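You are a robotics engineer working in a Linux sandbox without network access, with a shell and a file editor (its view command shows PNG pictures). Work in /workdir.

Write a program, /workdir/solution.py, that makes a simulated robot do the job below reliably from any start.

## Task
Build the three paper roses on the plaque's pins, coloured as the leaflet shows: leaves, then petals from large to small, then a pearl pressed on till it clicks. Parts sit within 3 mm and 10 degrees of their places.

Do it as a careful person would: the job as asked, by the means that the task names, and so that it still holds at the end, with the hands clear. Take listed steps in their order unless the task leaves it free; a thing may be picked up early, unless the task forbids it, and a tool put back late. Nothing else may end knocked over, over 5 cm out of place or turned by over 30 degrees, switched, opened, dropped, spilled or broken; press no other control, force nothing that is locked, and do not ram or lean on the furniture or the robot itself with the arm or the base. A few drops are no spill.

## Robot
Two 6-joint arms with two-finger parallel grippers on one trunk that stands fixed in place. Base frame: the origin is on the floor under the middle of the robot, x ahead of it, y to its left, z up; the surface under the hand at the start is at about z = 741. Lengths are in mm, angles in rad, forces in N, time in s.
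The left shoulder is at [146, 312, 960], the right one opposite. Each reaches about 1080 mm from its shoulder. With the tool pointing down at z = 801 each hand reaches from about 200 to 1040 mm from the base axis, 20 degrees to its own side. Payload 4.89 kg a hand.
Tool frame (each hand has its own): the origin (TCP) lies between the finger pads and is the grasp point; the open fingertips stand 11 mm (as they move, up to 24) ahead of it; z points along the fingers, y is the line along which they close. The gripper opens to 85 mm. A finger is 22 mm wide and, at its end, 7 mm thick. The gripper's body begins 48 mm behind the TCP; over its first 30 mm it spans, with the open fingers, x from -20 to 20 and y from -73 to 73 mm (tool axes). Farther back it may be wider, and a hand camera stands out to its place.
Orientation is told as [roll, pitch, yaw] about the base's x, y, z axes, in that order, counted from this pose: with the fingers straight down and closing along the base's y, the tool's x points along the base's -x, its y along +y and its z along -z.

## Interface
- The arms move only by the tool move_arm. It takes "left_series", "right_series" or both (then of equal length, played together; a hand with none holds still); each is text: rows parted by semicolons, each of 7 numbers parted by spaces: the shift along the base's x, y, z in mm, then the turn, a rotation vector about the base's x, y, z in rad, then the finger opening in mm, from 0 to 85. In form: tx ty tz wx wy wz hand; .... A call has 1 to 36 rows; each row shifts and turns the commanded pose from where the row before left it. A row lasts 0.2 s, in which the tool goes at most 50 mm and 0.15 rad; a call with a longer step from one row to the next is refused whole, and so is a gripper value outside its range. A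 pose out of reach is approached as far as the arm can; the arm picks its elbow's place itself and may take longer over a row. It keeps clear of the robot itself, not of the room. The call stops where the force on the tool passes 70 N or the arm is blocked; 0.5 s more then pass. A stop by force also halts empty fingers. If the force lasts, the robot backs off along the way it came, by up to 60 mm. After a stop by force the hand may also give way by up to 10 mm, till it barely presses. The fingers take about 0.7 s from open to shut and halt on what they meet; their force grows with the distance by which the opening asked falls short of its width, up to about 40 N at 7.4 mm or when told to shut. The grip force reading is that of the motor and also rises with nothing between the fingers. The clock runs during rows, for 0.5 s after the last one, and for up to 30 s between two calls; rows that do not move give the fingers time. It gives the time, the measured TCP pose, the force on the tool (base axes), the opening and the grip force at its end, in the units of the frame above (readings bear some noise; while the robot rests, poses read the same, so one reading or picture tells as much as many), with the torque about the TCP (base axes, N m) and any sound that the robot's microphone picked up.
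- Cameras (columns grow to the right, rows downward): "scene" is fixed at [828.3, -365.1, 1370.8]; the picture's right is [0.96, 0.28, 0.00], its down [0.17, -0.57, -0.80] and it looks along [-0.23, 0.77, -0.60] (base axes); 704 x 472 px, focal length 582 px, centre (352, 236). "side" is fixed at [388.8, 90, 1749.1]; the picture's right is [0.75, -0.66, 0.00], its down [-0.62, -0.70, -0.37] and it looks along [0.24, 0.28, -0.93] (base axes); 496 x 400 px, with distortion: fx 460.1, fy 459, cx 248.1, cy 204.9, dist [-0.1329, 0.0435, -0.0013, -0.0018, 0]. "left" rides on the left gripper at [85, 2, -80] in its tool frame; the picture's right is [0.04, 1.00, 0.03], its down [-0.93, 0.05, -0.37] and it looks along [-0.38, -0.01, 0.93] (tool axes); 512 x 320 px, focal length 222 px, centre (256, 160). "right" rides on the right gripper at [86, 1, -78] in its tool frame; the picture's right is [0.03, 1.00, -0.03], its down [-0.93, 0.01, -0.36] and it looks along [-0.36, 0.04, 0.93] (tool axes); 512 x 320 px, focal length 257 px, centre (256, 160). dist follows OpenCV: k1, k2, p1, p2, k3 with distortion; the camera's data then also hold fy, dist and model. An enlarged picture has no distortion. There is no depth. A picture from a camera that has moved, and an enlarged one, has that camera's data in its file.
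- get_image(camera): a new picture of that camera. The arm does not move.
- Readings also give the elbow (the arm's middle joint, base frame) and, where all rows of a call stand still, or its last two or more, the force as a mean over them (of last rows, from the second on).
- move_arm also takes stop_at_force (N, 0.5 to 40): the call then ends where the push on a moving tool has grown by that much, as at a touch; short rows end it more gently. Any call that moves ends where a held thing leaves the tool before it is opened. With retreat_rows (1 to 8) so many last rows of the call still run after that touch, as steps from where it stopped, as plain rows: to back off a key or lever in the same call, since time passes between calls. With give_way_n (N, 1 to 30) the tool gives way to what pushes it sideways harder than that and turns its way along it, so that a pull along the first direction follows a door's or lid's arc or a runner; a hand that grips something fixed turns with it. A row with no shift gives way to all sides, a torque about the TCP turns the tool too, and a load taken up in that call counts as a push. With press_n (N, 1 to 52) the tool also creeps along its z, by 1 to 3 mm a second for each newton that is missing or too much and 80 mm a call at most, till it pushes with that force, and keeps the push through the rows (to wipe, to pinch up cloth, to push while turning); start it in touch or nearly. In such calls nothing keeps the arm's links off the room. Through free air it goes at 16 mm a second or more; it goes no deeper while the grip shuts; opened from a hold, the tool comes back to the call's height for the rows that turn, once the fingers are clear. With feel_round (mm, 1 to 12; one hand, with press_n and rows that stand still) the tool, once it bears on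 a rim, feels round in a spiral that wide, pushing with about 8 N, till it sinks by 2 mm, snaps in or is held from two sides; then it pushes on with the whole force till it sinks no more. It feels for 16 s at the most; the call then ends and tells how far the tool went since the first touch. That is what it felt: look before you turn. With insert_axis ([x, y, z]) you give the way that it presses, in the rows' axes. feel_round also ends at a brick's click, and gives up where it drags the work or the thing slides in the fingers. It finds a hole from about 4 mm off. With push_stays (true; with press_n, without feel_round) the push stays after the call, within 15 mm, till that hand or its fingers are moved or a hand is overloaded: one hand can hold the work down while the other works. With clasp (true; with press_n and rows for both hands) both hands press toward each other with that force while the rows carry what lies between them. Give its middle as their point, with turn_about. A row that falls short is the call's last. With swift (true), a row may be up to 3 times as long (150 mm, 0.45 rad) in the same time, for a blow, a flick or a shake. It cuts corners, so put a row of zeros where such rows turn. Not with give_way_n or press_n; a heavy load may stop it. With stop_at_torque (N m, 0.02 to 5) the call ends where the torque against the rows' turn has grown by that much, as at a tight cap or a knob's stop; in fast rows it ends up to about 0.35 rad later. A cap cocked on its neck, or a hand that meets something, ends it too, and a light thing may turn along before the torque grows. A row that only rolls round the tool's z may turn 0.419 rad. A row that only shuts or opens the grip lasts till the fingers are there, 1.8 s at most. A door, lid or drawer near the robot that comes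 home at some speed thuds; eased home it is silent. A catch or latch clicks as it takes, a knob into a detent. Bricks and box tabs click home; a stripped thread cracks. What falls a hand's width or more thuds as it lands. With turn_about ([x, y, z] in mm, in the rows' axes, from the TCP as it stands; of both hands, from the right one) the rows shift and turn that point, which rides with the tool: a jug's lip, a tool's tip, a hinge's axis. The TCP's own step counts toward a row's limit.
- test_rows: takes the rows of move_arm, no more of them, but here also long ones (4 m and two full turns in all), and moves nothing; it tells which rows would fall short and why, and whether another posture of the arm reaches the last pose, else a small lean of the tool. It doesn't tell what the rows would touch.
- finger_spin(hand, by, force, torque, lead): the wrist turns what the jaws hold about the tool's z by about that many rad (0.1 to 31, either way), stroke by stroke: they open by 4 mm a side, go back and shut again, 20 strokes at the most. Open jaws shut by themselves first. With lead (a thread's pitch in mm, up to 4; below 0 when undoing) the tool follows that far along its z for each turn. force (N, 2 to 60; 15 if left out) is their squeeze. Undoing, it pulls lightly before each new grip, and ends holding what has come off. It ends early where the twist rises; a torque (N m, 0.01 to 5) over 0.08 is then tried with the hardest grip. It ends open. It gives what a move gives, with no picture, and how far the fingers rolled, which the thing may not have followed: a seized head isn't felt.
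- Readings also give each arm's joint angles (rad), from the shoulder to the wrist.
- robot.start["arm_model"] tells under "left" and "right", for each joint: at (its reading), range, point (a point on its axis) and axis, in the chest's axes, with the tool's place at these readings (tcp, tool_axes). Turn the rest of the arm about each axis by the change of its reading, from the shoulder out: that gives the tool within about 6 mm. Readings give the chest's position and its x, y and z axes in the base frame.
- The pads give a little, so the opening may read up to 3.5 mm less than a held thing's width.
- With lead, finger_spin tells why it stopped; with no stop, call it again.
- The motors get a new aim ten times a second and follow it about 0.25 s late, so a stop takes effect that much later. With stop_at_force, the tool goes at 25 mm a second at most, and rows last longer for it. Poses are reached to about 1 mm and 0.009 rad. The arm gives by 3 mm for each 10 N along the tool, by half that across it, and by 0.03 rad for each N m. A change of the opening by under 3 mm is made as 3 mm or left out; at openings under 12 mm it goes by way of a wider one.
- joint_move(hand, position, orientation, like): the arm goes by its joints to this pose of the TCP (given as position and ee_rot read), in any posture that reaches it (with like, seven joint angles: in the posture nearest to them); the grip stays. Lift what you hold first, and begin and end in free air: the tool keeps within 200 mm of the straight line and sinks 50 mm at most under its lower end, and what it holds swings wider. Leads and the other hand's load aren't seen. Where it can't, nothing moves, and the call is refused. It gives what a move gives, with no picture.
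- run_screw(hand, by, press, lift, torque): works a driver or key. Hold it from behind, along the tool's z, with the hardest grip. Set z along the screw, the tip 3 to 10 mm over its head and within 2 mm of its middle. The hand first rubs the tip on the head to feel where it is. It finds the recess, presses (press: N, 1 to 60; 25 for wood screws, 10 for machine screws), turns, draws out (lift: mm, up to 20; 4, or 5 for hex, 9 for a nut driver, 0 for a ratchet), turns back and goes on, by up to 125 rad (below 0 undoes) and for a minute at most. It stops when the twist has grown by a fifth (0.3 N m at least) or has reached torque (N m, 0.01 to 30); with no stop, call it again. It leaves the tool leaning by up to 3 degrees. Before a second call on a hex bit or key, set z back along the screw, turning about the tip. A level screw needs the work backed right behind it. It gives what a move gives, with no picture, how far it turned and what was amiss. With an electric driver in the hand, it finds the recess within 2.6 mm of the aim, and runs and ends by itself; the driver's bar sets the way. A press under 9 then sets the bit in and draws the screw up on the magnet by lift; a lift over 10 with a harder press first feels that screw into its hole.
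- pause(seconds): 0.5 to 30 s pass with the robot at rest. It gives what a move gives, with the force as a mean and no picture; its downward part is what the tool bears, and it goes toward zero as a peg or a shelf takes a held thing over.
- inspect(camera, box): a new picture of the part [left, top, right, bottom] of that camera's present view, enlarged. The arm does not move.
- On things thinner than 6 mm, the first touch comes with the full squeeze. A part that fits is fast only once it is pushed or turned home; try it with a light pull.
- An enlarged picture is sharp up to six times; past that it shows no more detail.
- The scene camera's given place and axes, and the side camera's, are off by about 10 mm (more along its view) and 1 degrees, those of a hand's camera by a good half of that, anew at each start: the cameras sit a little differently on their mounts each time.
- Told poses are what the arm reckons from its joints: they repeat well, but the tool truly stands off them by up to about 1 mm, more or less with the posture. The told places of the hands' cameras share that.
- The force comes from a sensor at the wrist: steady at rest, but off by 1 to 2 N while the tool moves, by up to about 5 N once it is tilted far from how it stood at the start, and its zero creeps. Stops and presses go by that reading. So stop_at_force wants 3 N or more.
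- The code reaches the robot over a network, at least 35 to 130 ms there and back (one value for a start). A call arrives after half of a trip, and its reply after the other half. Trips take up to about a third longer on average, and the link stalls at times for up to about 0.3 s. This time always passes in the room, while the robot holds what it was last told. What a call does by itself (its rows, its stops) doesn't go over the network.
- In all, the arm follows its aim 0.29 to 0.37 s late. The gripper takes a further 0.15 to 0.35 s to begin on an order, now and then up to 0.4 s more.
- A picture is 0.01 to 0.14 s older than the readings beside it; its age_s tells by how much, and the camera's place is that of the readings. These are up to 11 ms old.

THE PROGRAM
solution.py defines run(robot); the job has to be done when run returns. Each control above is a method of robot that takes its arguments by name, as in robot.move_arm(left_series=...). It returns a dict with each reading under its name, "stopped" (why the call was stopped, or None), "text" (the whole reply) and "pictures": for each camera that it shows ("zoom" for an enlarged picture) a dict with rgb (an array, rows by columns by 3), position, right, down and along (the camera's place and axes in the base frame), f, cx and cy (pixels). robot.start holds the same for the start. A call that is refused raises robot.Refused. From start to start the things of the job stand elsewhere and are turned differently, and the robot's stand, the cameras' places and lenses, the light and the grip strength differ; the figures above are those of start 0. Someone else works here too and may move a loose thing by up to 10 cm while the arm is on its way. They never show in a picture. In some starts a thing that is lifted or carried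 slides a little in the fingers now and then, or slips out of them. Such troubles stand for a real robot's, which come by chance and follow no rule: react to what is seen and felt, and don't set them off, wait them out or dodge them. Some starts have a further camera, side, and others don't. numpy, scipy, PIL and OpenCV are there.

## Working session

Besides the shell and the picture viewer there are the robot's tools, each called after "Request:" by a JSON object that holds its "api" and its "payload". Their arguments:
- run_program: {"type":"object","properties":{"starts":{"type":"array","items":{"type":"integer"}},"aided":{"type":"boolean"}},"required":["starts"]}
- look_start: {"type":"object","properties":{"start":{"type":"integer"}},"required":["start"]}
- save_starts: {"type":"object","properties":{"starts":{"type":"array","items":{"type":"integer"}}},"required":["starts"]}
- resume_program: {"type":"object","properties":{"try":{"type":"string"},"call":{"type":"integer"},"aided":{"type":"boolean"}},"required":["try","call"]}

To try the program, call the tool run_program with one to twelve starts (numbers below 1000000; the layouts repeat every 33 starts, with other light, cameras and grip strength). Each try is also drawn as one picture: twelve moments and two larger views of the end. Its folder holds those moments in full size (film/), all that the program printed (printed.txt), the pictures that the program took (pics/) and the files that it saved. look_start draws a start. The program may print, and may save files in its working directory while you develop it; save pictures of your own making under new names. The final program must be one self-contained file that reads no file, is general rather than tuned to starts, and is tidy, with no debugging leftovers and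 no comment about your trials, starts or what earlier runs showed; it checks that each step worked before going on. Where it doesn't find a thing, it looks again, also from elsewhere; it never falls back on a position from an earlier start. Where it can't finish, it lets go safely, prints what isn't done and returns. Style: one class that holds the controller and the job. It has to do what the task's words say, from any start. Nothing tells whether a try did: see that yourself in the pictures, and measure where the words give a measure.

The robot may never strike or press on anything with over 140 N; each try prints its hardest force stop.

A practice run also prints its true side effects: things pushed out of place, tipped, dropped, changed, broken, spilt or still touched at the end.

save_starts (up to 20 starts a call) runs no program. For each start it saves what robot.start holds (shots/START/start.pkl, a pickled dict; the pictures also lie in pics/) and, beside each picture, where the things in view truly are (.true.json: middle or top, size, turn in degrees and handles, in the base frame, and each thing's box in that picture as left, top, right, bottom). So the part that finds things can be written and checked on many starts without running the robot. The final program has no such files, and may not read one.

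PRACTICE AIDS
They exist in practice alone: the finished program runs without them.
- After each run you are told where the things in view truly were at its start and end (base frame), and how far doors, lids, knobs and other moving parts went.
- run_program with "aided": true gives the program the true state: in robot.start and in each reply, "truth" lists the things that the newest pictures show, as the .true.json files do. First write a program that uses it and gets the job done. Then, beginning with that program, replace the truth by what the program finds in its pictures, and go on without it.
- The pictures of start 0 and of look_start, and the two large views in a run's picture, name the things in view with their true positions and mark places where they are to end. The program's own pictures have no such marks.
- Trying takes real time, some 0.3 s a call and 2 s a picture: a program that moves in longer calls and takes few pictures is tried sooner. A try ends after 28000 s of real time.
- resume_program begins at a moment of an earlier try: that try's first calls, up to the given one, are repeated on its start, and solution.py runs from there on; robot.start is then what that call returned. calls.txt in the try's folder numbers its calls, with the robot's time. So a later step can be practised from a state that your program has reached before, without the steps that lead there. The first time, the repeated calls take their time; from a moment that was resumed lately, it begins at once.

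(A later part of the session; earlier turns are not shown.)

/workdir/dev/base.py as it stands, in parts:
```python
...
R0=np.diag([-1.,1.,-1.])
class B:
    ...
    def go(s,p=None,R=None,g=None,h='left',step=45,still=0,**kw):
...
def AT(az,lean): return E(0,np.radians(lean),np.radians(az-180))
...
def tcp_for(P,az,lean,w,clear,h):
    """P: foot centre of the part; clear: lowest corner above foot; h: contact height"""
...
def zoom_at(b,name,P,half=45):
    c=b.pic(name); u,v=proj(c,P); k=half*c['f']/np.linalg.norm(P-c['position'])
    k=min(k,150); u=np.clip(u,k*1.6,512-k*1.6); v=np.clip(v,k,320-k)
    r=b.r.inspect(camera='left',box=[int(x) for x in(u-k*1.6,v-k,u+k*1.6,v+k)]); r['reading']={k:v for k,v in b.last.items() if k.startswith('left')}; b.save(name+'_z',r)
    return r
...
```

Request:
{"api": "run_program", "payload": {"starts": [0,33,66,99], "aided": true}}

```text
start 0: the program ran to its end; ended at 44 s after 53 calls; force stops 0; side effects: none; picture: runs/015_start0/film.png
truly, at the start (base frame, mm): leaf ring middle [742.0, 541.0, 745.0], turned -4.0 degrees; leaf ring middle [421.0, 318.0, 745.0], turned 115.0 degrees; leaf ring middle [472.0, 464.0, 745.0], turned -81.0 degrees; large petal cup middle [641.0, 151.0, 747.0], turned 131.0 degrees; large petal cup middle [663.0, 538.0, 747.0], turned -162.0 degrees; large petal cup middle [573.0, 506.0, 747.0], turned 75.0 degrees; medium petal cup middle [413.0, 521.0, 747.0], turned -20.0 degrees; medium petal cup middle [461.0, 230.0, 747.0], turned -3.0 degrees; medium petal cup middle [705.0, 432.0, 747.0], turned -75.0 degrees; small petal cup middle [729.0, 379.0, 747.0], turned -115.0 degrees; small petal cup middle [707.0, 264.0, 747.0], turned -88.0 degrees; small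 petal cup middle [826.0, 499.0, 747.0], turned 107.0 degrees; pearl stud middle [777.0, 85.0, 747.0], turned -103.0 degrees; pearl stud middle [743.0, 111.0, 747.0], turned 57.0 degrees; pearl stud middle [474.0, 368.0, 747.0], turned 61.0 degrees; short shop wall middle [590.0, -26.0, 788.0], turned -82.0 degrees
truly, at the end (base frame, mm): leaf ring middle [743.0, 542.0, 745.0], turned -4.0 degrees; leaf ring middle [422.0, 318.0, 745.0], turned 115.0 degrees; leaf ring middle [482.0, 542.0, 745.0], turned -80.0 degrees; large petal cup middle [641.0, 151.0, 747.0], turned 131.0 degrees; large petal cup middle [663.0, 538.0, 747.0], turned -162.0 degrees; large petal cup middle [573.0, 506.0, 747.0], turned 75.0 degrees; medium petal cup middle [413.0, 521.0, 747.0], turned -20.0 degrees; medium petal cup middle [461.0, 230.0, 747.0], turned -3.0 degrees; medium petal cup middle [705.0, 432.0, 747.0], turned -75.0 degrees; small petal cup middle [729.0, 379.0, 747.0], turned -115.0 degrees; small petal cup middle [707.0, 264.0, 747.0], turned -88.0 degrees; small petal cup middle [826.0, 499.0, 747.0], turned 107.0 degrees; pearl stud middle [777.0, 85.0, 747.0], turned -103.0 degrees; pearl stud middle [743.0, 111.0, 747.0], turned 57.0 degrees; pearl stud middle [474.0, 368.0, 747.0], turned 61.0 degrees; door plaque middle [570.0, 312.0, 762.0], turned -91.0 degrees
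0 54 [(54, '54.3/0.1'), (51, '51.6/0.5'), (48, '48.9/3.9'), (45, '46.7/6.6')] 46.7/6.8 [ 1.  0. 29.] 0.0 0
18 72 [(55, '55.1/0.0'), (52, '52.1/0.1'), (49, '49.1/0.0'), (46, '45.9/0.0')] 45.9/0.0 [10. 78.  0.] 1.0 0
0 18 [(48, '49.1/2.1')] 49.1/2.7 [ 0.  1. 29.] 0.0 0

start 33: the program ran to its end; ended at 50 s after 53 calls; force stops 0; side effects: leaves broken; picture: runs/015_start33/film.png
truly, at the start (base frame, mm): leaf ring middle [742.0, 542.0, 745.0], turned -4.0 degrees; leaf ring middle [421.0, 318.0, 745.0], turned 115.0 degrees; leaf ring middle [472.0, 464.0, 745.0], turned -81.0 degrees; large petal cup middle [641.0, 151.0, 747.0], turned 131.0 degrees; large petal cup middle [663.0, 538.0, 747.0], turned -162.0 degrees; large petal cup middle [573.0, 506.0, 747.0], turned 75.0 degrees; medium petal cup middle [413.0, 521.0, 747.0], turned -20.0 degrees; medium petal cup middle [461.0, 230.0, 747.0], turned -3.0 degrees; medium petal cup middle [705.0, 432.0, 747.0], turned -75.0 degrees; small petal cup middle [729.0, 379.0, 747.0], turned -115.0 degrees; small petal cup middle [707.0, 264.0, 747.0], turned -88.0 degrees; small petal cup middle [826.0, 499.0, 747.0], turned 107.0 degrees; pearl stud middle [777.0, 85.0, 747.0], turned -103.0 degrees; pearl stud middle [743.0, 111.0, 747.0], turned 57.0 degrees; pearl stud middle [474.0, 368.0, 747.0], turned 61.0 degrees; short shop wall middle [590.0, -26.0, 788.0], turned -82.0 degrees
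truly, at the end (base frame, mm): leaf ring middle [742.0, 541.0, 745.0], turned -4.0 degrees; leaf ring middle [421.0, 318.0, 745.0], turned 115.0 degrees; leaf ring middle [473.0, 465.0, 745.0], turned -81.0 degrees; large petal cup middle [641.0, 151.0, 747.0], turned 131.0 degrees; large petal cup middle [663.0, 538.0, 747.0], turned -162.0 degrees; large petal cup middle [573.0, 506.0, 747.0], turned 75.0 degrees; medium petal cup middle [413.0, 521.0, 747.0], turned -20.0 degrees; medium petal cup middle [461.0, 230.0, 747.0], turned -3.0 degrees; medium petal cup middle [705.0, 432.0, 747.0], turned -75.0 degrees; small petal cup middle [729.0, 379.0, 747.0], turned -115.0 degrees; small petal cup middle [707.0, 264.0, 747.0], turned -88.0 degrees; small petal cup middle [826.0, 499.0, 747.0], turned 107.0 degrees; pearl stud middle [777.0, 85.0, 747.0], turned -103.0 degrees; pearl stud middle [743.0, 111.0, 747.0], turned 57.0 degrees; pearl stud middle [474.0, 368.0, 747.0], turned 61.0 degrees; door plaque middle [570.0, 312.0, 762.0], turned -91.0 degrees
STOPPED stopped in row 3 (left hand): the held thing left the tool; the comman
0 54 [(54, '54.4/0.0'), (51, '51.6/0.3'), (48, '48.0/4.7'), (45, '44.8/0.1 CRACK')] 44.8/0.2 [1. 0. 0.] 0.0 0
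18 72 [(55, '54.8/0.0'), (52, '52.4/1.5'), (49, '49.6/6.3'), (46, '46.4/7.2')] 46.4/7.0 [ 0.  1. 30.] 0.0 0
0 18 [(48, '47.6/4.8')] 47.6/4.3 [ 0.  0. 29.] 0.0 0

start 66: the program ran to its end; ended at 48 s after 53 calls; force stops 0; side effects: leaves broken; picture: runs/015_start66/film.png
truly, at the start (base frame, mm): leaf ring middle [742.0, 541.0, 745.0], turned -4.0 degrees; leaf ring middle [421.0, 318.0, 745.0], turned 115.0 degrees; leaf ring middle [472.0, 464.0, 745.0], turned -81.0 degrees; large petal cup middle [641.0, 151.0, 747.0], turned 131.0 degrees; large petal cup middle [663.0, 538.0, 747.0], turned -162.0 degrees; large petal cup middle [573.0, 506.0, 747.0], turned 75.0 degrees; medium petal cup middle [413.0, 521.0, 747.0], turned -20.0 degrees; medium petal cup middle [461.0, 230.0, 747.0], turned -3.0 degrees; medium petal cup middle [705.0, 432.0, 747.0], turned -75.0 degrees; small petal cup middle [729.0, 379.0, 747.0], turned -115.0 degrees; small petal cup middle [707.0, 264.0, 747.0], turned -88.0 degrees; small petal cup middle [826.0, 499.0, 747.0], turned 107.0 degrees; pearl stud middle [777.0, 85.0, 747.0], turned -103.0 degrees; pearl stud middle [743.0, 111.0, 747.0], turned 57.0 degrees; pearl stud middle [474.0, 368.0, 747.0], turned 61.0 degrees; short shop wall middle [590.0, -26.0, 788.0], turned -82.0 degrees
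truly, at the end (base frame, mm): leaf ring middle [742.0, 541.0, 745.0], turned -4.0 degrees; leaf ring middle [421.0, 318.0, 745.0], turned 115.0 degrees; leaf ring middle [472.0, 464.0, 745.0], turned -80.0 degrees; large petal cup middle [641.0, 151.0, 747.0], turned 131.0 degrees; large petal cup middle [663.0, 538.0, 747.0], turned -162.0 degrees; large petal cup middle [573.0, 506.0, 747.0], turned 75.0 degrees; medium petal cup middle [413.0, 521.0, 747.0], turned -20.0 degrees; medium petal cup middle [461.0, 230.0, 747.0], turned -3.0 degrees; medium petal cup middle [705.0, 432.0, 747.0], turned -75.0 degrees; small petal cup middle [729.0, 379.0, 747.0], turned -115.0 degrees; small petal cup middle [707.0, 264.0, 747.0], turned -88.0 degrees; small petal cup middle [826.0, 499.0, 747.0], turned 107.0 degrees; pearl stud middle [777.0, 85.0, 747.0], turned -103.0 degrees; pearl stud middle [743.0, 111.0, 747.0], turned 57.0 degrees; pearl stud middle [474.0, 368.0, 747.0], turned 61.0 degrees; door plaque middle [570.0, 312.0, 762.0], turned -91.0 degrees
0 54 [(54, '54.3/0.0'), (51, '51.6/0.6'), (48, '48.3/3.4'), (45, '45.9/6.1')] 45.9/4.4 [ 0.  0. 29.] 0.0 0
STOPPED stopped in row 3 (left hand): the held thing left the tool; the comman
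18 72 [(55, '55.2/0.0'), (52, '51.3/2.6'), (49, '49.5/0.0 CRACK'), (46, '45.9/2.8')] 45.9/2.6 [-1.  0. 30.] 1.0 0
0 18 [(48, '48.0/4.5')] 48.0/3.5 [-1.  0. 30.] 0.0 0

start 99: the program ran to its end; ended at 49 s after 53 calls; force stops 0; side effects: leaves broken; leaves broken; picture: runs/015_start99/film.png
truly, at the start (base frame, mm): leaf ring middle [742.0, 542.0, 745.0], turned -4.0 degrees; leaf ring middle [421.0, 318.0, 745.0], turned 115.0 degrees; leaf ring middle [472.0, 464.0, 745.0], turned -81.0 degrees; large petal cup middle [641.0, 151.0, 747.0], turned 131.0 degrees; large petal cup middle [663.0, 538.0, 747.0], turned -162.0 degrees; large petal cup middle [573.0, 506.0, 747.0], turned 75.0 degrees; medium petal cup middle [413.0, 521.0, 747.0], turned -20.0 degrees; medium petal cup middle [461.0, 230.0, 747.0], turned -3.0 degrees; medium petal cup middle [705.0, 432.0, 747.0], turned -75.0 degrees; small petal cup middle [729.0, 379.0, 747.0], turned -115.0 degrees; small petal cup middle [707.0, 264.0, 747.0], turned -88.0 degrees; small petal cup middle [826.0, 499.0, 747.0], turned 107.0 degrees; pearl stud middle [777.0, 85.0, 747.0], turned -103.0 degrees; pearl stud middle [743.0, 111.0, 747.0], turned 57.0 degrees; pearl stud middle [474.0, 368.0, 747.0], turned 61.0 degrees; short shop wall middle [590.0, -26.0, 788.0], turned -82.0 degrees
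truly, at the end (base frame, mm): leaf ring middle [742.0, 541.0, 745.0], turned -4.0 degrees; leaf ring middle [420.0, 318.0, 745.0], turned 115.0 degrees; leaf ring middle [472.0, 464.0, 745.0], turned -81.0 degrees; large petal cup middle [641.0, 151.0, 747.0], turned 131.0 degrees; large petal cup middle [663.0, 538.0, 747.0], turned -162.0 degrees; large petal cup middle [573.0, 506.0, 747.0], turned 75.0 degrees; medium petal cup middle [413.0, 521.0, 747.0], turned -20.0 degrees; medium petal cup middle [461.0, 230.0, 747.0], turned -3.0 degrees; medium petal cup middle [705.0, 432.0, 747.0], turned -75.0 degrees; small petal cup middle [729.0, 379.0, 747.0], turned -115.0 degrees; small petal cup middle [707.0, 264.0, 747.0], turned -88.0 degrees; small petal cup middle [826.0, 499.0, 747.0], turned 107.0 degrees; pearl stud middle [777.0, 85.0, 747.0], turned -103.0 degrees; pearl stud middle [743.0, 111.0, 747.0], turned 57.0 degrees; pearl stud middle [474.0, 368.0, 747.0], turned 61.0 degrees; door plaque middle [570.0, 312.0, 762.0], turned -91.0 degrees
STOPPED stopped in row 3 (left hand): the held thing left the tool; the comman
0 54 [(54, '54.4/0.2'), (51, '51.5/0.9'), (48, '47.9/4.9'), (45, '52.6/1.9')] 46.1/3.9 [ 0.  0. 30.] 0.0 0
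STOPPED stopped in row 3 (left hand): the held thing left the tool; the comman
18 72 [(55, '55.4/0.1'), (52, '51.8/2.3'), (49, '49.0/0.1 CRACK'), (46, '46.4/1.9')] 46.4/1.7 [-1.  0. 30.] 0.0 0
STOPPED stopped in row 3 (left hand): the held thing left the tool; the comman
0 18 [(48, '48.2/0.1 CRACK')] 48.2/0.1 [ 0. -1.  0.] 0.0 0
```

```bash
cd /workdir; cat dev/base.py > solution.py; cat >> solution.py <<'E'
def nr(robot,P,name='leaf'):
    return min([t for t in robot.get_image(camera='left')['truth'] if name in t['name']],key=lambda t:np.linalg.norm(np.array(t['centre'])-P))
def st(r): return '%.1f/%.1f%s'%(r['left_opening'],r['left_gripper_force'],' CRACK' if 'crack' in r['text'] else '')
def run(robot):
    b=B(robot); f=open('log.txt','w')
    b.go([350,-450,1100],h='right')
    b.go([421,318,900],AT(120,30))
    w=52
    for n,(P,rel,back) in enumerate([([421,318,745.],0,3.1),([472,464,745.],18,3.1),([742,541,745.],0,10)]):
        for i in range(2):
            t=nr(robot,np.array(P)); P=np.array(t['centre']); az=(t['yaw']-rel-72)%36+72
            p,foot=tcp_for([P[0],P[1],t['foot_top_z'][0]],az,30,w,1,8)
            b.go(p+[0,0,50],AT(az,30),g=w+10)
        b.go(p,step=15,still=1); W=54.4 if rel else 51.7; done=False
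        for d in np.arange(0,6.1,0.5):
            o=[]
            for rep in range(4):
                b.go(g=W+4.2 if back<5 else W+10,still=2)
                if back<5: b.go(g=max(W-d+back,W+1),still=1)
                r=b.go(g=W-d,still=2); o.append(st(r))
                if 'crack' in r['text']: done=True; break
            if not done:
                r=b.go(p+[0,0,15]); o.append('lift %s %s'%(st(r),r['stopped'] and 'LOST')); o.append(nr(robot,P)['centre'][2]-P[2]); b.go(p,step=8)
            print(n,rel,back,d,o,file=f,flush=True)
            if done: break
        b.go(g=w+10,still=3); b.go(p+[0,0,60])
E
```

```text
(no output)
```

Request:
{"api": "run_program", "payload": {"starts": [33,66,99], "aided": true}}

```text
start 33: the program ran to its end; ended at 358 s after 258 calls; force stops 0; side effects: leaves broken; leaves broken; leaves broken; picture: runs/016_start33/film.png
truly, at the start (base frame, mm): leaf ring middle [742.0, 542.0, 745.0], turned -4.0 degrees; leaf ring middle [421.0, 318.0, 745.0], turned 115.0 degrees; leaf ring middle [472.0, 464.0, 745.0], turned -81.0 degrees; large petal cup middle [641.0, 151.0, 747.0], turned 131.0 degrees; large petal cup middle [663.0, 538.0, 747.0], turned -162.0 degrees; large petal cup middle [573.0, 506.0, 747.0], turned 75.0 degrees; medium petal cup middle [413.0, 521.0, 747.0], turned -20.0 degrees; medium petal cup middle [461.0, 230.0, 747.0], turned -3.0 degrees; medium petal cup middle [705.0, 432.0, 747.0], turned -75.0 degrees; small petal cup middle [729.0, 379.0, 747.0], turned -115.0 degrees; small petal cup middle [707.0, 264.0, 747.0], turned -88.0 degrees; small petal cup middle [826.0, 499.0, 747.0], turned 107.0 degrees; pearl stud middle [777.0, 85.0, 747.0], turned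 -103.0 degrees; pearl stud middle [743.0, 111.0, 747.0], turned 57.0 degrees; pearl stud middle [474.0, 368.0, 747.0], turned 61.0 degrees; short shop wall middle [590.0, -26.0, 788.0], turned -82.0 degrees
truly, at the end (base frame, mm): leaf ring middle [742.0, 543.0, 745.0], turned -4.0 degrees; leaf ring middle [422.0, 319.0, 745.0], turned 115.0 degrees; leaf ring middle [473.0, 465.0, 745.0], turned -80.0 degrees; large petal cup middle [641.0, 151.0, 747.0], turned 131.0 degrees; large petal cup middle [663.0, 538.0, 747.0], turned -162.0 degrees; large petal cup middle [573.0, 506.0, 747.0], turned 75.0 degrees; medium petal cup middle [413.0, 521.0, 747.0], turned -20.0 degrees; medium petal cup middle [461.0, 230.0, 747.0], turned -3.0 degrees; medium petal cup middle [705.0, 432.0, 747.0], turned -75.0 degrees; small petal cup middle [729.0, 379.0, 747.0], turned -115.0 degrees; small petal cup middle [707.0, 264.0, 747.0], turned -88.0 degrees; small petal cup middle [826.0, 499.0, 747.0], turned 107.0 degrees; pearl stud middle [777.0, 85.0, 747.0], turned -103.0 degrees; pearl stud middle [743.0, 111.0, 747.0], turned 57.0 degrees; pearl stud middle [474.0, 368.0, 747.0], turned 61.0 degrees; door plaque middle [570.0, 312.0, 762.0], turned -91.0 degrees
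STOPPED stopped in row 3 (left hand): the held thing left the tool; the comman
STOPPED stopped in row 3 (left hand): the held thing left the tool; the comman
STOPPED stopped in row 3 (left hand): the held thing left the tool; the comman
STOPPED stopped in row 3 (left hand): the held thing left the tool; the comman

start 66: the program ran to its end; ended at 333 s after 249 calls; force stops 0; side effects: leaves broken; leaves broken; leaves broken; picture: runs/016_start66/film.png
truly, at the start (base frame, mm): leaf ring middle [742.0, 541.0, 745.0], turned -4.0 degrees; leaf ring middle [421.0, 318.0, 745.0], turned 115.0 degrees; leaf ring middle [472.0, 464.0, 745.0], turned -81.0 degrees; large petal cup middle [641.0, 151.0, 747.0], turned 131.0 degrees; large petal cup middle [663.0, 538.0, 747.0], turned -162.0 degrees; large petal cup middle [573.0, 506.0, 747.0], turned 75.0 degrees; medium petal cup middle [413.0, 521.0, 747.0], turned -20.0 degrees; medium petal cup middle [461.0, 230.0, 747.0], turned -3.0 degrees; medium petal cup middle [705.0, 432.0, 747.0], turned -75.0 degrees; small petal cup middle [729.0, 379.0, 747.0], turned -115.0 degrees; small petal cup middle [707.0, 264.0, 747.0], turned -88.0 degrees; small petal cup middle [826.0, 499.0, 747.0], turned 107.0 degrees; pearl stud middle [777.0, 85.0, 747.0], turned -103.0 degrees; pearl stud middle [743.0, 111.0, 747.0], turned 57.0 degrees; pearl stud middle [474.0, 368.0, 747.0], turned 61.0 degrees; short shop wall middle [590.0, -26.0, 788.0], turned -82.0 degrees
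truly, at the end (base frame, mm): leaf ring middle [741.0, 542.0, 745.0], turned -4.0 degrees; leaf ring middle [420.0, 318.0, 745.0], turned 115.0 degrees; leaf ring middle [472.0, 467.0, 745.0], turned -81.0 degrees; large petal cup middle [641.0, 151.0, 747.0], turned 131.0 degrees; large petal cup middle [663.0, 538.0, 747.0], turned -162.0 degrees; large petal cup middle [573.0, 506.0, 747.0], turned 75.0 degrees; medium petal cup middle [413.0, 521.0, 747.0], turned -20.0 degrees; medium petal cup middle [461.0, 230.0, 747.0], turned -3.0 degrees; medium petal cup middle [705.0, 432.0, 747.0], turned -75.0 degrees; small petal cup middle [729.0, 379.0, 747.0], turned -115.0 degrees; small petal cup middle [707.0, 264.0, 747.0], turned -88.0 degrees; small petal cup middle [826.0, 499.0, 747.0], turned 107.0 degrees; pearl stud middle [777.0, 85.0, 747.0], turned -103.0 degrees; pearl stud middle [743.0, 111.0, 747.0], turned 57.0 degrees; pearl stud middle [474.0, 368.0, 747.0], turned 61.0 degrees; door plaque middle [570.0, 312.0, 762.0], turned -91.0 degrees
STOPPED stopped in row 3 (left hand): the held thing left the tool; the comman
STOPPED stopped in row 3 (left hand): the held thing left the tool; the comman
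STOPPED stopped in row 3 (left hand): the held thing left the tool; the comman
STOPPED stopped in row 3 (left hand): the held thing left the tool; the comman
STOPPED stopped in row 3 (left hand): the held thing left the tool; the comman

start 99: the program ran to its end; ended at 551 s after 396 calls; force stops 0; side effects: leaves broken; leaves broken; picture: runs/016_start99/film.png
truly, at the start (base frame, mm): leaf ring middle [742.0, 542.0, 745.0], turned -4.0 degrees; leaf ring middle [421.0, 318.0, 745.0], turned 115.0 degrees; leaf ring middle [472.0, 464.0, 745.0], turned -81.0 degrees; large petal cup middle [641.0, 151.0, 747.0], turned 131.0 degrees; large petal cup middle [663.0, 538.0, 747.0], turned -162.0 degrees; large petal cup middle [573.0, 506.0, 747.0], turned 75.0 degrees; medium petal cup middle [413.0, 521.0, 747.0], turned -20.0 degrees; medium petal cup middle [461.0, 230.0, 747.0], turned -3.0 degrees; medium petal cup middle [705.0, 432.0, 747.0], turned -75.0 degrees; small petal cup middle [729.0, 379.0, 747.0], turned -115.0 degrees; small petal cup middle [707.0, 264.0, 747.0], turned -88.0 degrees; small petal cup middle [826.0, 499.0, 747.0], turned 107.0 degrees; pearl stud middle [777.0, 85.0, 747.0], turned -103.0 degrees; pearl stud middle [743.0, 111.0, 747.0], turned 57.0 degrees; pearl stud middle [474.0, 368.0, 747.0], turned 61.0 degrees; short shop wall middle [590.0, -26.0, 788.0], turned -82.0 degrees
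truly, at the end (base frame, mm): leaf ring middle [741.0, 544.0, 745.0], turned -4.0 degrees; leaf ring middle [420.0, 318.0, 745.0], turned 115.0 degrees; leaf ring middle [472.0, 468.0, 745.0], turned -80.0 degrees; large petal cup middle [641.0, 151.0, 747.0], turned 131.0 degrees; large petal cup middle [663.0, 538.0, 747.0], turned -162.0 degrees; large petal cup middle [573.0, 506.0, 747.0], turned 75.0 degrees; medium petal cup middle [413.0, 521.0, 747.0], turned -20.0 degrees; medium petal cup middle [461.0, 230.0, 747.0], turned -3.0 degrees; medium petal cup middle [705.0, 432.0, 747.0], turned -75.0 degrees; small petal cup middle [729.0, 379.0, 747.0], turned -115.0 degrees; small petal cup middle [707.0, 264.0, 747.0], turned -88.0 degrees; small petal cup middle [826.0, 499.0, 747.0], turned 107.0 degrees; pearl stud middle [777.0, 85.0, 747.0], turned -103.0 degrees; pearl stud middle [743.0, 111.0, 747.0], turned 57.0 degrees; pearl stud middle [474.0, 368.0, 747.0], turned 61.0 degrees; door plaque middle [570.0, 312.0, 762.0], turned -91.0 degrees
STOPPED stopped in row 3 (left hand): the held thing left the tool; the comman
STOPPED stopped in row 3 (left hand): the held thing left the tool; the comman
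STOPPED stopped in row 3 (left hand): the held thing left the tool; the comman
STOPPED stopped in row 3 (left hand): the held thing left the tool; the comman
STOPPED stopped in row 3 (left hand): the held thing left the tool; the comman
```

```bash
cd /workdir; for f in runs/016*/log.txt; do echo $f; tr -d "'[],"<$f | sed 's/np.float64//; s/None//'; done
```

```text
runs/016_start33/log.txt
0 0 3.1 0.0 52.4/0.1 52.4/0.1 52.4/0.0 52.4/0.0 lift 52.4/0.2  (0.0)
0 0 3.1 0.5 51.6/0.6 50.8/1.1 50.8/0.3 51.6/0.0 lift 51.6/0.0  (0.0)
0 0 3.1 1.0 50.4/1.3 50.4/1.0 50.8/0.7 50.8/0.3 lift 50.8/0.2  (14.0)
0 0 3.1 1.5 50.4/1.4 50.4/1.0 50.8/0.8 50.4/0.0 CRACK
1 18 3.1 0.0 54.4/0.4 54.4/0.0 54.4/0.2 54.4/0.0 lift 54.4/0.1  (14.0)
1 18 3.1 0.5 54.4/0.1 54.4/0.1 54.4/0.1 54.4/0.2 lift 54.4/0.1  (0.0)
1 18 3.1 1.0 53.6/0.9 53.2/0.9 53.2/0.7 53.6/1.0 lift 53.6/0.9  (15.0)
1 18 3.1 1.5 52.8/1.6 53.2/0.8 53.2/0.6 51.6/2.4 lift 51.6/2.4  (14.0)
1 18 3.1 2.0 52.8/1.1 53.2/0.0 CRACK
2 0 10 0.0 52.0/0.1 52.0/0.1 52.0/0.1 52.0/0.1 lift 52.0/0.0  (0.0)
2 0 10 0.5 51.2/0.4 51.6/0.3 51.6/0.6 51.6/1.1 lift 51.6/0.5  (15.0)
2 0 10 1.0 50.8/1.1 51.2/1.1 51.2/0.8 51.2/0.7 lift 51.2/0.3  (15.0)
2 0 10 1.5 50.8/0.8 49.2/2.0 50.4/0.5 50.8/0.8 lift 50.8/0.8  (15.0)
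2 0 10 2.0 50.0/1.1 50.0/0.0 50.0/0.1 50.0/0.0 lift 50.0/0.1  (0.0)
2 0 10 2.5 50.0/0.1 50.0/0.1 50.0/0.2 50.0/0.1 lift 50.0/0.0  (0.0)
2 0 10 3.0 48.8/0.2 48.8/0.0 48.8/0.0 48.8/0.1 lift 48.8/0.0  (0.0)
2 0 10 3.5 48.4/0.3 48.4/0.8 48.4/0.4 48.8/0.8 lift 48.8/0.5  (15.0)
2 0 10 4.0 48.0/1.0 48.0/0.5 48.4/0.6 48.4/0.6 lift 48.4/0.4  (16.0)
2 0 10 4.5 47.6/1.3 46.4/3.2 47.6/1.0 46.4/2.4 lift 46.0/2.8  (15.0)
2 0 10 5.0 47.2/0.2 CRACK
runs/016_start66/log.txt
0 0 3.1 0.0 52.5/0.1 52.5/0.2 52.5/0.0 52.5/0.0 lift 52.5/0.0  (0.0)
0 0 3.1 0.5 50.7/1.1 50.7/0.7 51.6/0.2 51.6/0.4 lift 51.6/0.6  (15.0)
0 0 3.1 1.0 50.7/0.4 50.4/1.1 50.4/1.1 50.7/0.5 lift 50.7/0.9  (14.0)
0 0 3.1 1.5 49.2/2.7 50.4/0.4 50.4/1.2 50.7/0.2 lift 50.7/1.1  (15.0)
0 0 3.1 2.0 50.1/1.8 50.4/1.4 49.5/0.0 CRACK
1 18 3.1 0.0 54.9/0.0 54.9/0.1 54.9/0.0 54.9/0.2 lift 54.9/0.2  (0.0)
1 18 3.1 0.5 54.0/1.3 54.0/0.6 54.0/0.2 53.1/0.5 lift 53.1/1.3  (15.0)
1 18 3.1 1.0 53.7/0.7 53.7/0.3 52.8/0.8 53.1/0.6 lift 53.1/0.6  (15.0)
1 18 3.1 1.5 53.1/1.1 51.6/2.4 52.8/0.9 52.8/1.3 lift 52.8/0.3  (15.0)
1 18 3.1 2.0 51.6/2.0 52.8/1.5 52.8/1.0 51.6/2.3 lift 51.6/1.5  (15.0)
1 18 3.1 2.5 54.9/2.1 52.5/1.8 53.1/3.5 51.6/2.5 lift 51.6/2.8  (15.0)
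1 18 3.1 3.0 51.9/1.6 51.9/1.3 51.6/2.3 51.9/2.5 lift 51.9/1.6  (15.0)
1 18 3.1 3.5 51.6/2.2 50.7/0.3 CRACK
2 0 10 0.0 51.9/0.4 51.9/0.1 51.9/0.0 51.9/0.0 lift 51.9/0.0  (0.0)
2 0 10 0.5 51.3/1.5 51.3/0.6 51.3/0.6 51.6/0.2 lift 51.6/0.8  (15.0)
2 0 10 1.0 50.7/1.0 50.7/0.2 51.3/0.1 51.3/0.7 lift 51.3/0.8  (15.0)
2 0 10 1.5 50.4/0.9 50.7/0.6 50.7/1.5 51.3/0.6 lift 51.3/0.6  (15.0)
2 0 10 2.0 50.1/0.0 CRACK
runs/016_start99/log.txt
0 0 3.1 0.0 52.6/0.1 52.6/0.0 52.6/0.1 52.6/0.1 lift 52.6/0.1  (0.0)
0 0 3.1 0.5 51.5/0.6 50.8/1.0 51.5/0.3 51.5/0.5 lift 51.5/0.1  (15.0)
0 0 3.1 1.0 51.1/0.7 50.4/1.6 50.8/1.0 50.8/0.0 lift 50.8/0.4  (15.0)
0 0 3.1 1.5 50.4/1.1 50.4/1.1 50.8/0.2 49.3/2.3 lift 49.3/2.5  (14.0)
0 0 3.1 2.0 60.1/0.1 50.0/0.0 CRACK
1 18 3.1 0.0 54.7/0.1 54.7/0.1 54.7/0.0 54.7/0.0 lift 54.7/0.0  (0.0)
1 18 3.1 0.5 54.0/0.3 53.3/0.8 54.4/1.0 54.4/0.4 lift 54.4/0.2  (15.0)
1 18 3.1 1.0 53.6/0.9 53.3/1.2 53.3/1.0 53.3/0.6 lift 53.3/1.2  (15.0)
1 18 3.1 1.5 52.9/1.3 53.3/0.8 53.3/1.1 51.8/2.0 lift 51.8/2.3  (15.0)
1 18 3.1 2.0 52.9/1.0 52.6/0.1 52.6/0.1 52.6/0.0 lift 52.6/0.0  (0.0)
1 18 3.1 2.5 52.6/0.0 52.6/0.1 52.6/0.0 52.6/0.1 lift 52.6/0.0  (0.0)
1 18 3.1 3.0 51.1/0.0 51.1/0.1 51.1/0.1 51.1/0.0 lift 51.1/0.0  (13.0)
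1 18 3.1 3.5 51.1/0.0 51.1/0.1 51.1/0.0 51.1/0.0 lift 51.1/0.0  (14.0)
1 18 3.1 4.0 50.4/0.2 50.8/0.0 50.8/0.9 50.8/0.4 lift 51.1/1.1  (15.0)
1 18 3.1 4.5 50.4/0.7 50.4/0.8 50.4/1.4 50.8/0.1 lift 50.8/0.3  (15.0)
1 18 3.1 5.0 49.0/2.4 50.0/1.1 49.0/2.7 50.0/1.1 lift 49.7/1.0  (14.0)
1 18 3.1 5.5 49.3/2.5 49.0/2.9 49.0/2.7 49.0/2.6 lift 49.0/2.6  (15.0)
1 18 3.1 6.0 49.3/2.3 49.0/2.5 49.3/1.8 48.2/3.1 lift 48.2/3.3  (15.0)
2 0 10 0.0 51.8/0.1 51.8/0.1 51.8/0.1 51.8/0.1 lift 51.8/0.1  (0.0)
2 0 10 0.5 51.1/0.6 51.5/0.8 51.5/1.1 51.5/0.8 lift 51.5/0.5  (15.0)
2 0 10 1.0 50.8/1.0 51.1/0.7 51.1/0.2 51.1/0.4 lift 51.1/0.7  (15.0)
2 0 10 1.5 50.8/1.0 50.8/1.5 50.8/0.3 51.1/0.5 lift 51.1/0.7  (16.0)
2 0 10 2.0 49.3/2.5 50.4/0.9 50.0/0.1 50.0/0.0 lift 50.0/0.0  (0.0)
2 0 10 2.5 49.7/0.1 49.7/0.0 50.0/0.1 50.0/0.0 lift 50.0/0.0  (0.0)
2 0 10 3.0 49.0/0.0 49.0/0.1 49.0/0.1 49.0/0.0 lift 49.0/0.0  (0.0)
2 0 10 3.5 49.0/0.2 49.0/0.2 49.0/0.0 49.0/0.0 lift 49.0/0.0  (0.0)
2 0 10 4.0 47.9/0.9 48.2/1.4 48.2/0.6 48.2/0.5 lift 48.2/0.2  (15.0)
2 0 10 4.5 46.4/2.4 47.5/1.2 47.5/0.7 46.4/2.6 lift 46.1/2.8  (15.0)
2 0 10 5.0 47.2/0.1 CRACK
```

```bash
cd /workdir; cat dev/base.py > solution.py; cat >> solution.py <<'E'
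def nr(robot,P,name='leaf'):
    return min([t for t in robot.get_image(camera='left')['truth'] if name in t['name']],key=lambda t:np.linalg.norm(np.array(t['centre'])-P))
def st(r): return '%.1f/%.1f%s'%(r['left_opening'],r['left_gripper_force'],' CRACK' if 'crack' in r['text'] else '')
def run(robot):
    b=B(robot); f=open('log.txt','w')
    b.go([350,-450,1100],h='right')
    b.go([421,318,900],AT(120,30))
    for n,(P,lean) in enumerate([([421,318,745.],30),([472,464,745.],15),([742,541,745.],40)]):
      for rep,g in enumerate((12.5,12,10,7)):
        for i in range(2):
            t=nr(robot,np.array(P)); P=np.array(t['centre']); az=(t['yaw']-72)%36+72
            M=AT(az,lean).as_matrix()@R0; c=np.array([-11,0,24.]); z0=t['foot_top_z'][0]
            p=np.array([P[0],P[1],z0])-M@c-1.0*np.array([np.cos(np.radians(az)),np.sin(np.radians(az)),0])
            b.go(p+[0,0,50],AT(az,lean),g=17,still=1)
        b.go(p+[0,0,10],still=1); r=b.go(p,step=0.5,stop_at_force=3); z=(r['left_position']+M@c)[2]-z0
        zoom_at(b,'a%d%d'%(n,rep),P,30)
        o=st(b.go(g=g,still=2)); p=b.p['left']; r=b.go(p+[0,0,20]); u=nr(robot,P)
        print(lean,g,'touch',z.round(1),o,st(r),u['centre']-P,u['tilt'],file=f,flush=True)
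        b.go(p+[0,0,1.5],step=8); b.go(g=18,still=2); b.go(p+[0,0,50])
E
```

```text
(no output)
```

Request:
{"api": "run_program", "payload": {"starts": [33], "aided": true}}

```text
start 33: the program ran to its end; ended at 191 s after 170 calls; force stops 0; side effects: none; picture: runs/017_start33/film.png
truly, at the start (base frame, mm): leaf ring middle [742.0, 542.0, 745.0], turned -4.0 degrees; leaf ring middle [421.0, 318.0, 745.0], turned 115.0 degrees; leaf ring middle [472.0, 464.0, 745.0], turned -81.0 degrees; large petal cup middle [641.0, 151.0, 747.0], turned 131.0 degrees; large petal cup middle [663.0, 538.0, 747.0], turned -162.0 degrees; large petal cup middle [573.0, 506.0, 747.0], turned 75.0 degrees; medium petal cup middle [413.0, 521.0, 747.0], turned -20.0 degrees; medium petal cup middle [461.0, 230.0, 747.0], turned -3.0 degrees; medium petal cup middle [705.0, 432.0, 747.0], turned -75.0 degrees; small petal cup middle [729.0, 379.0, 747.0], turned -115.0 degrees; small petal cup middle [707.0, 264.0, 747.0], turned -88.0 degrees; small petal cup middle [826.0, 499.0, 747.0], turned 107.0 degrees; pearl stud middle [777.0, 85.0, 747.0], turned -103.0 degrees; pearl stud middle [743.0, 111.0, 747.0], turned 57.0 degrees; pearl stud middle [474.0, 368.0, 747.0], turned 61.0 degrees; short shop wall middle [590.0, -26.0, 788.0], turned -82.0 degrees
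truly, at the end (base frame, mm): leaf ring middle [742.0, 542.0, 745.0], turned -5.0 degrees; leaf ring middle [420.0, 326.0, 745.0], turned 101.0 degrees; leaf ring middle [471.0, 464.0, 745.0], turned -80.0 degrees; large petal cup middle [641.0, 151.0, 747.0], turned 131.0 degrees; large petal cup middle [663.0, 538.0, 747.0], turned -162.0 degrees; large petal cup middle [573.0, 506.0, 747.0], turned 75.0 degrees; medium petal cup middle [413.0, 521.0, 747.0], turned -20.0 degrees; medium petal cup middle [461.0, 230.0, 747.0], turned -3.0 degrees; medium petal cup middle [705.0, 432.0, 747.0], turned -75.0 degrees; small petal cup middle [729.0, 379.0, 747.0], turned -115.0 degrees; small petal cup middle [707.0, 264.0, 747.0], turned -88.0 degrees; small petal cup middle [826.0, 499.0, 747.0], turned 107.0 degrees; pearl stud middle [777.0, 85.0, 747.0], turned -103.0 degrees; pearl stud middle [743.0, 111.0, 747.0], turned 57.0 degrees; pearl stud middle [474.0, 368.0, 747.0], turned 61.0 degrees; door plaque middle [570.0, 312.0, 762.0], turned -91.0 degrees
STOPPED stopped in row 20 (left hand): the force on the tool changed by as muc
STOPPED stopped in row 19 (left hand): the force on the tool changed by as muc
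STOPPED stopped in row 19 (left hand): the force on the tool changed by as muc
STOPPED stopped in row 1 (left hand): the held thing left the tool; the comman
STOPPED stopped in row 19 (left hand): the force on the tool changed by as muc
STOPPED stopped in row 19 (left hand): the force on the tool changed by as muc
STOPPED stopped in row 18 (left hand): the force on the tool changed by as muc
STOPPED stopped in row 19 (left hand): the force on the tool changed by as muc
STOPPED stopped in row 18 (left hand): the force on the tool changed by as muc
STOPPED stopped in row 3 (left hand): the held thing left the tool; the comman
STOPPED stopped in row 20 (left hand): the force on the tool changed by as muc
STOPPED stopped in row 19 (left hand): the force on the tool changed by as muc
STOPPED stopped in row 20 (left hand): the force on the tool changed by as muc
STOPPED stopped in row 20 (left hand): the force on the tool changed by as muc
```

```bash
cd /workdir; cat runs/017*/log.txt
```

```text
30 12.5 touch 2.5 12.8/8.4 12.8/8.1 [ 1.  0. 20.] 3
30 12 touch 2.7 12.0/0.0 11.6/0.1 [-2.  2.  0.] 0
30 10 touch 2.8 10.4/2.1 9.2/0.1 [0. 3. 0.] 0
30 7 touch 2.4 6.8/0.4 6.8/0.0 [0. 3. 0.] 0
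15 12.5 touch 2.5 13.6/3.4 13.6/3.4 [ 0.  0. 20.] 0
15 12 touch 2.7 13.6/4.7 13.6/4.9 [ 0.  0. 20.] 0
15 10 touch 2.8 13.6/18.6 13.6/18.4 [ 1.  0. 20.] 0
15 7 touch 2.8 6.0/0.0 6.0/0.1 [-2.  0.  0.] 0
40 12.5 touch 2.2 12.8/10.3 12.8/10.3 [ 1.  0. 20.] 0
40 12 touch 2.4 12.8/8.2 12.8/8.9 [-1.  0. 20.] 0
40 10 touch 2.0 12.8/12.5 12.8/13.0 [ 0.  0. 20.] 0
40 7 touch 2.0 12.8/31.5 12.8/30.8 [ 0.  0. 20.] 0
```

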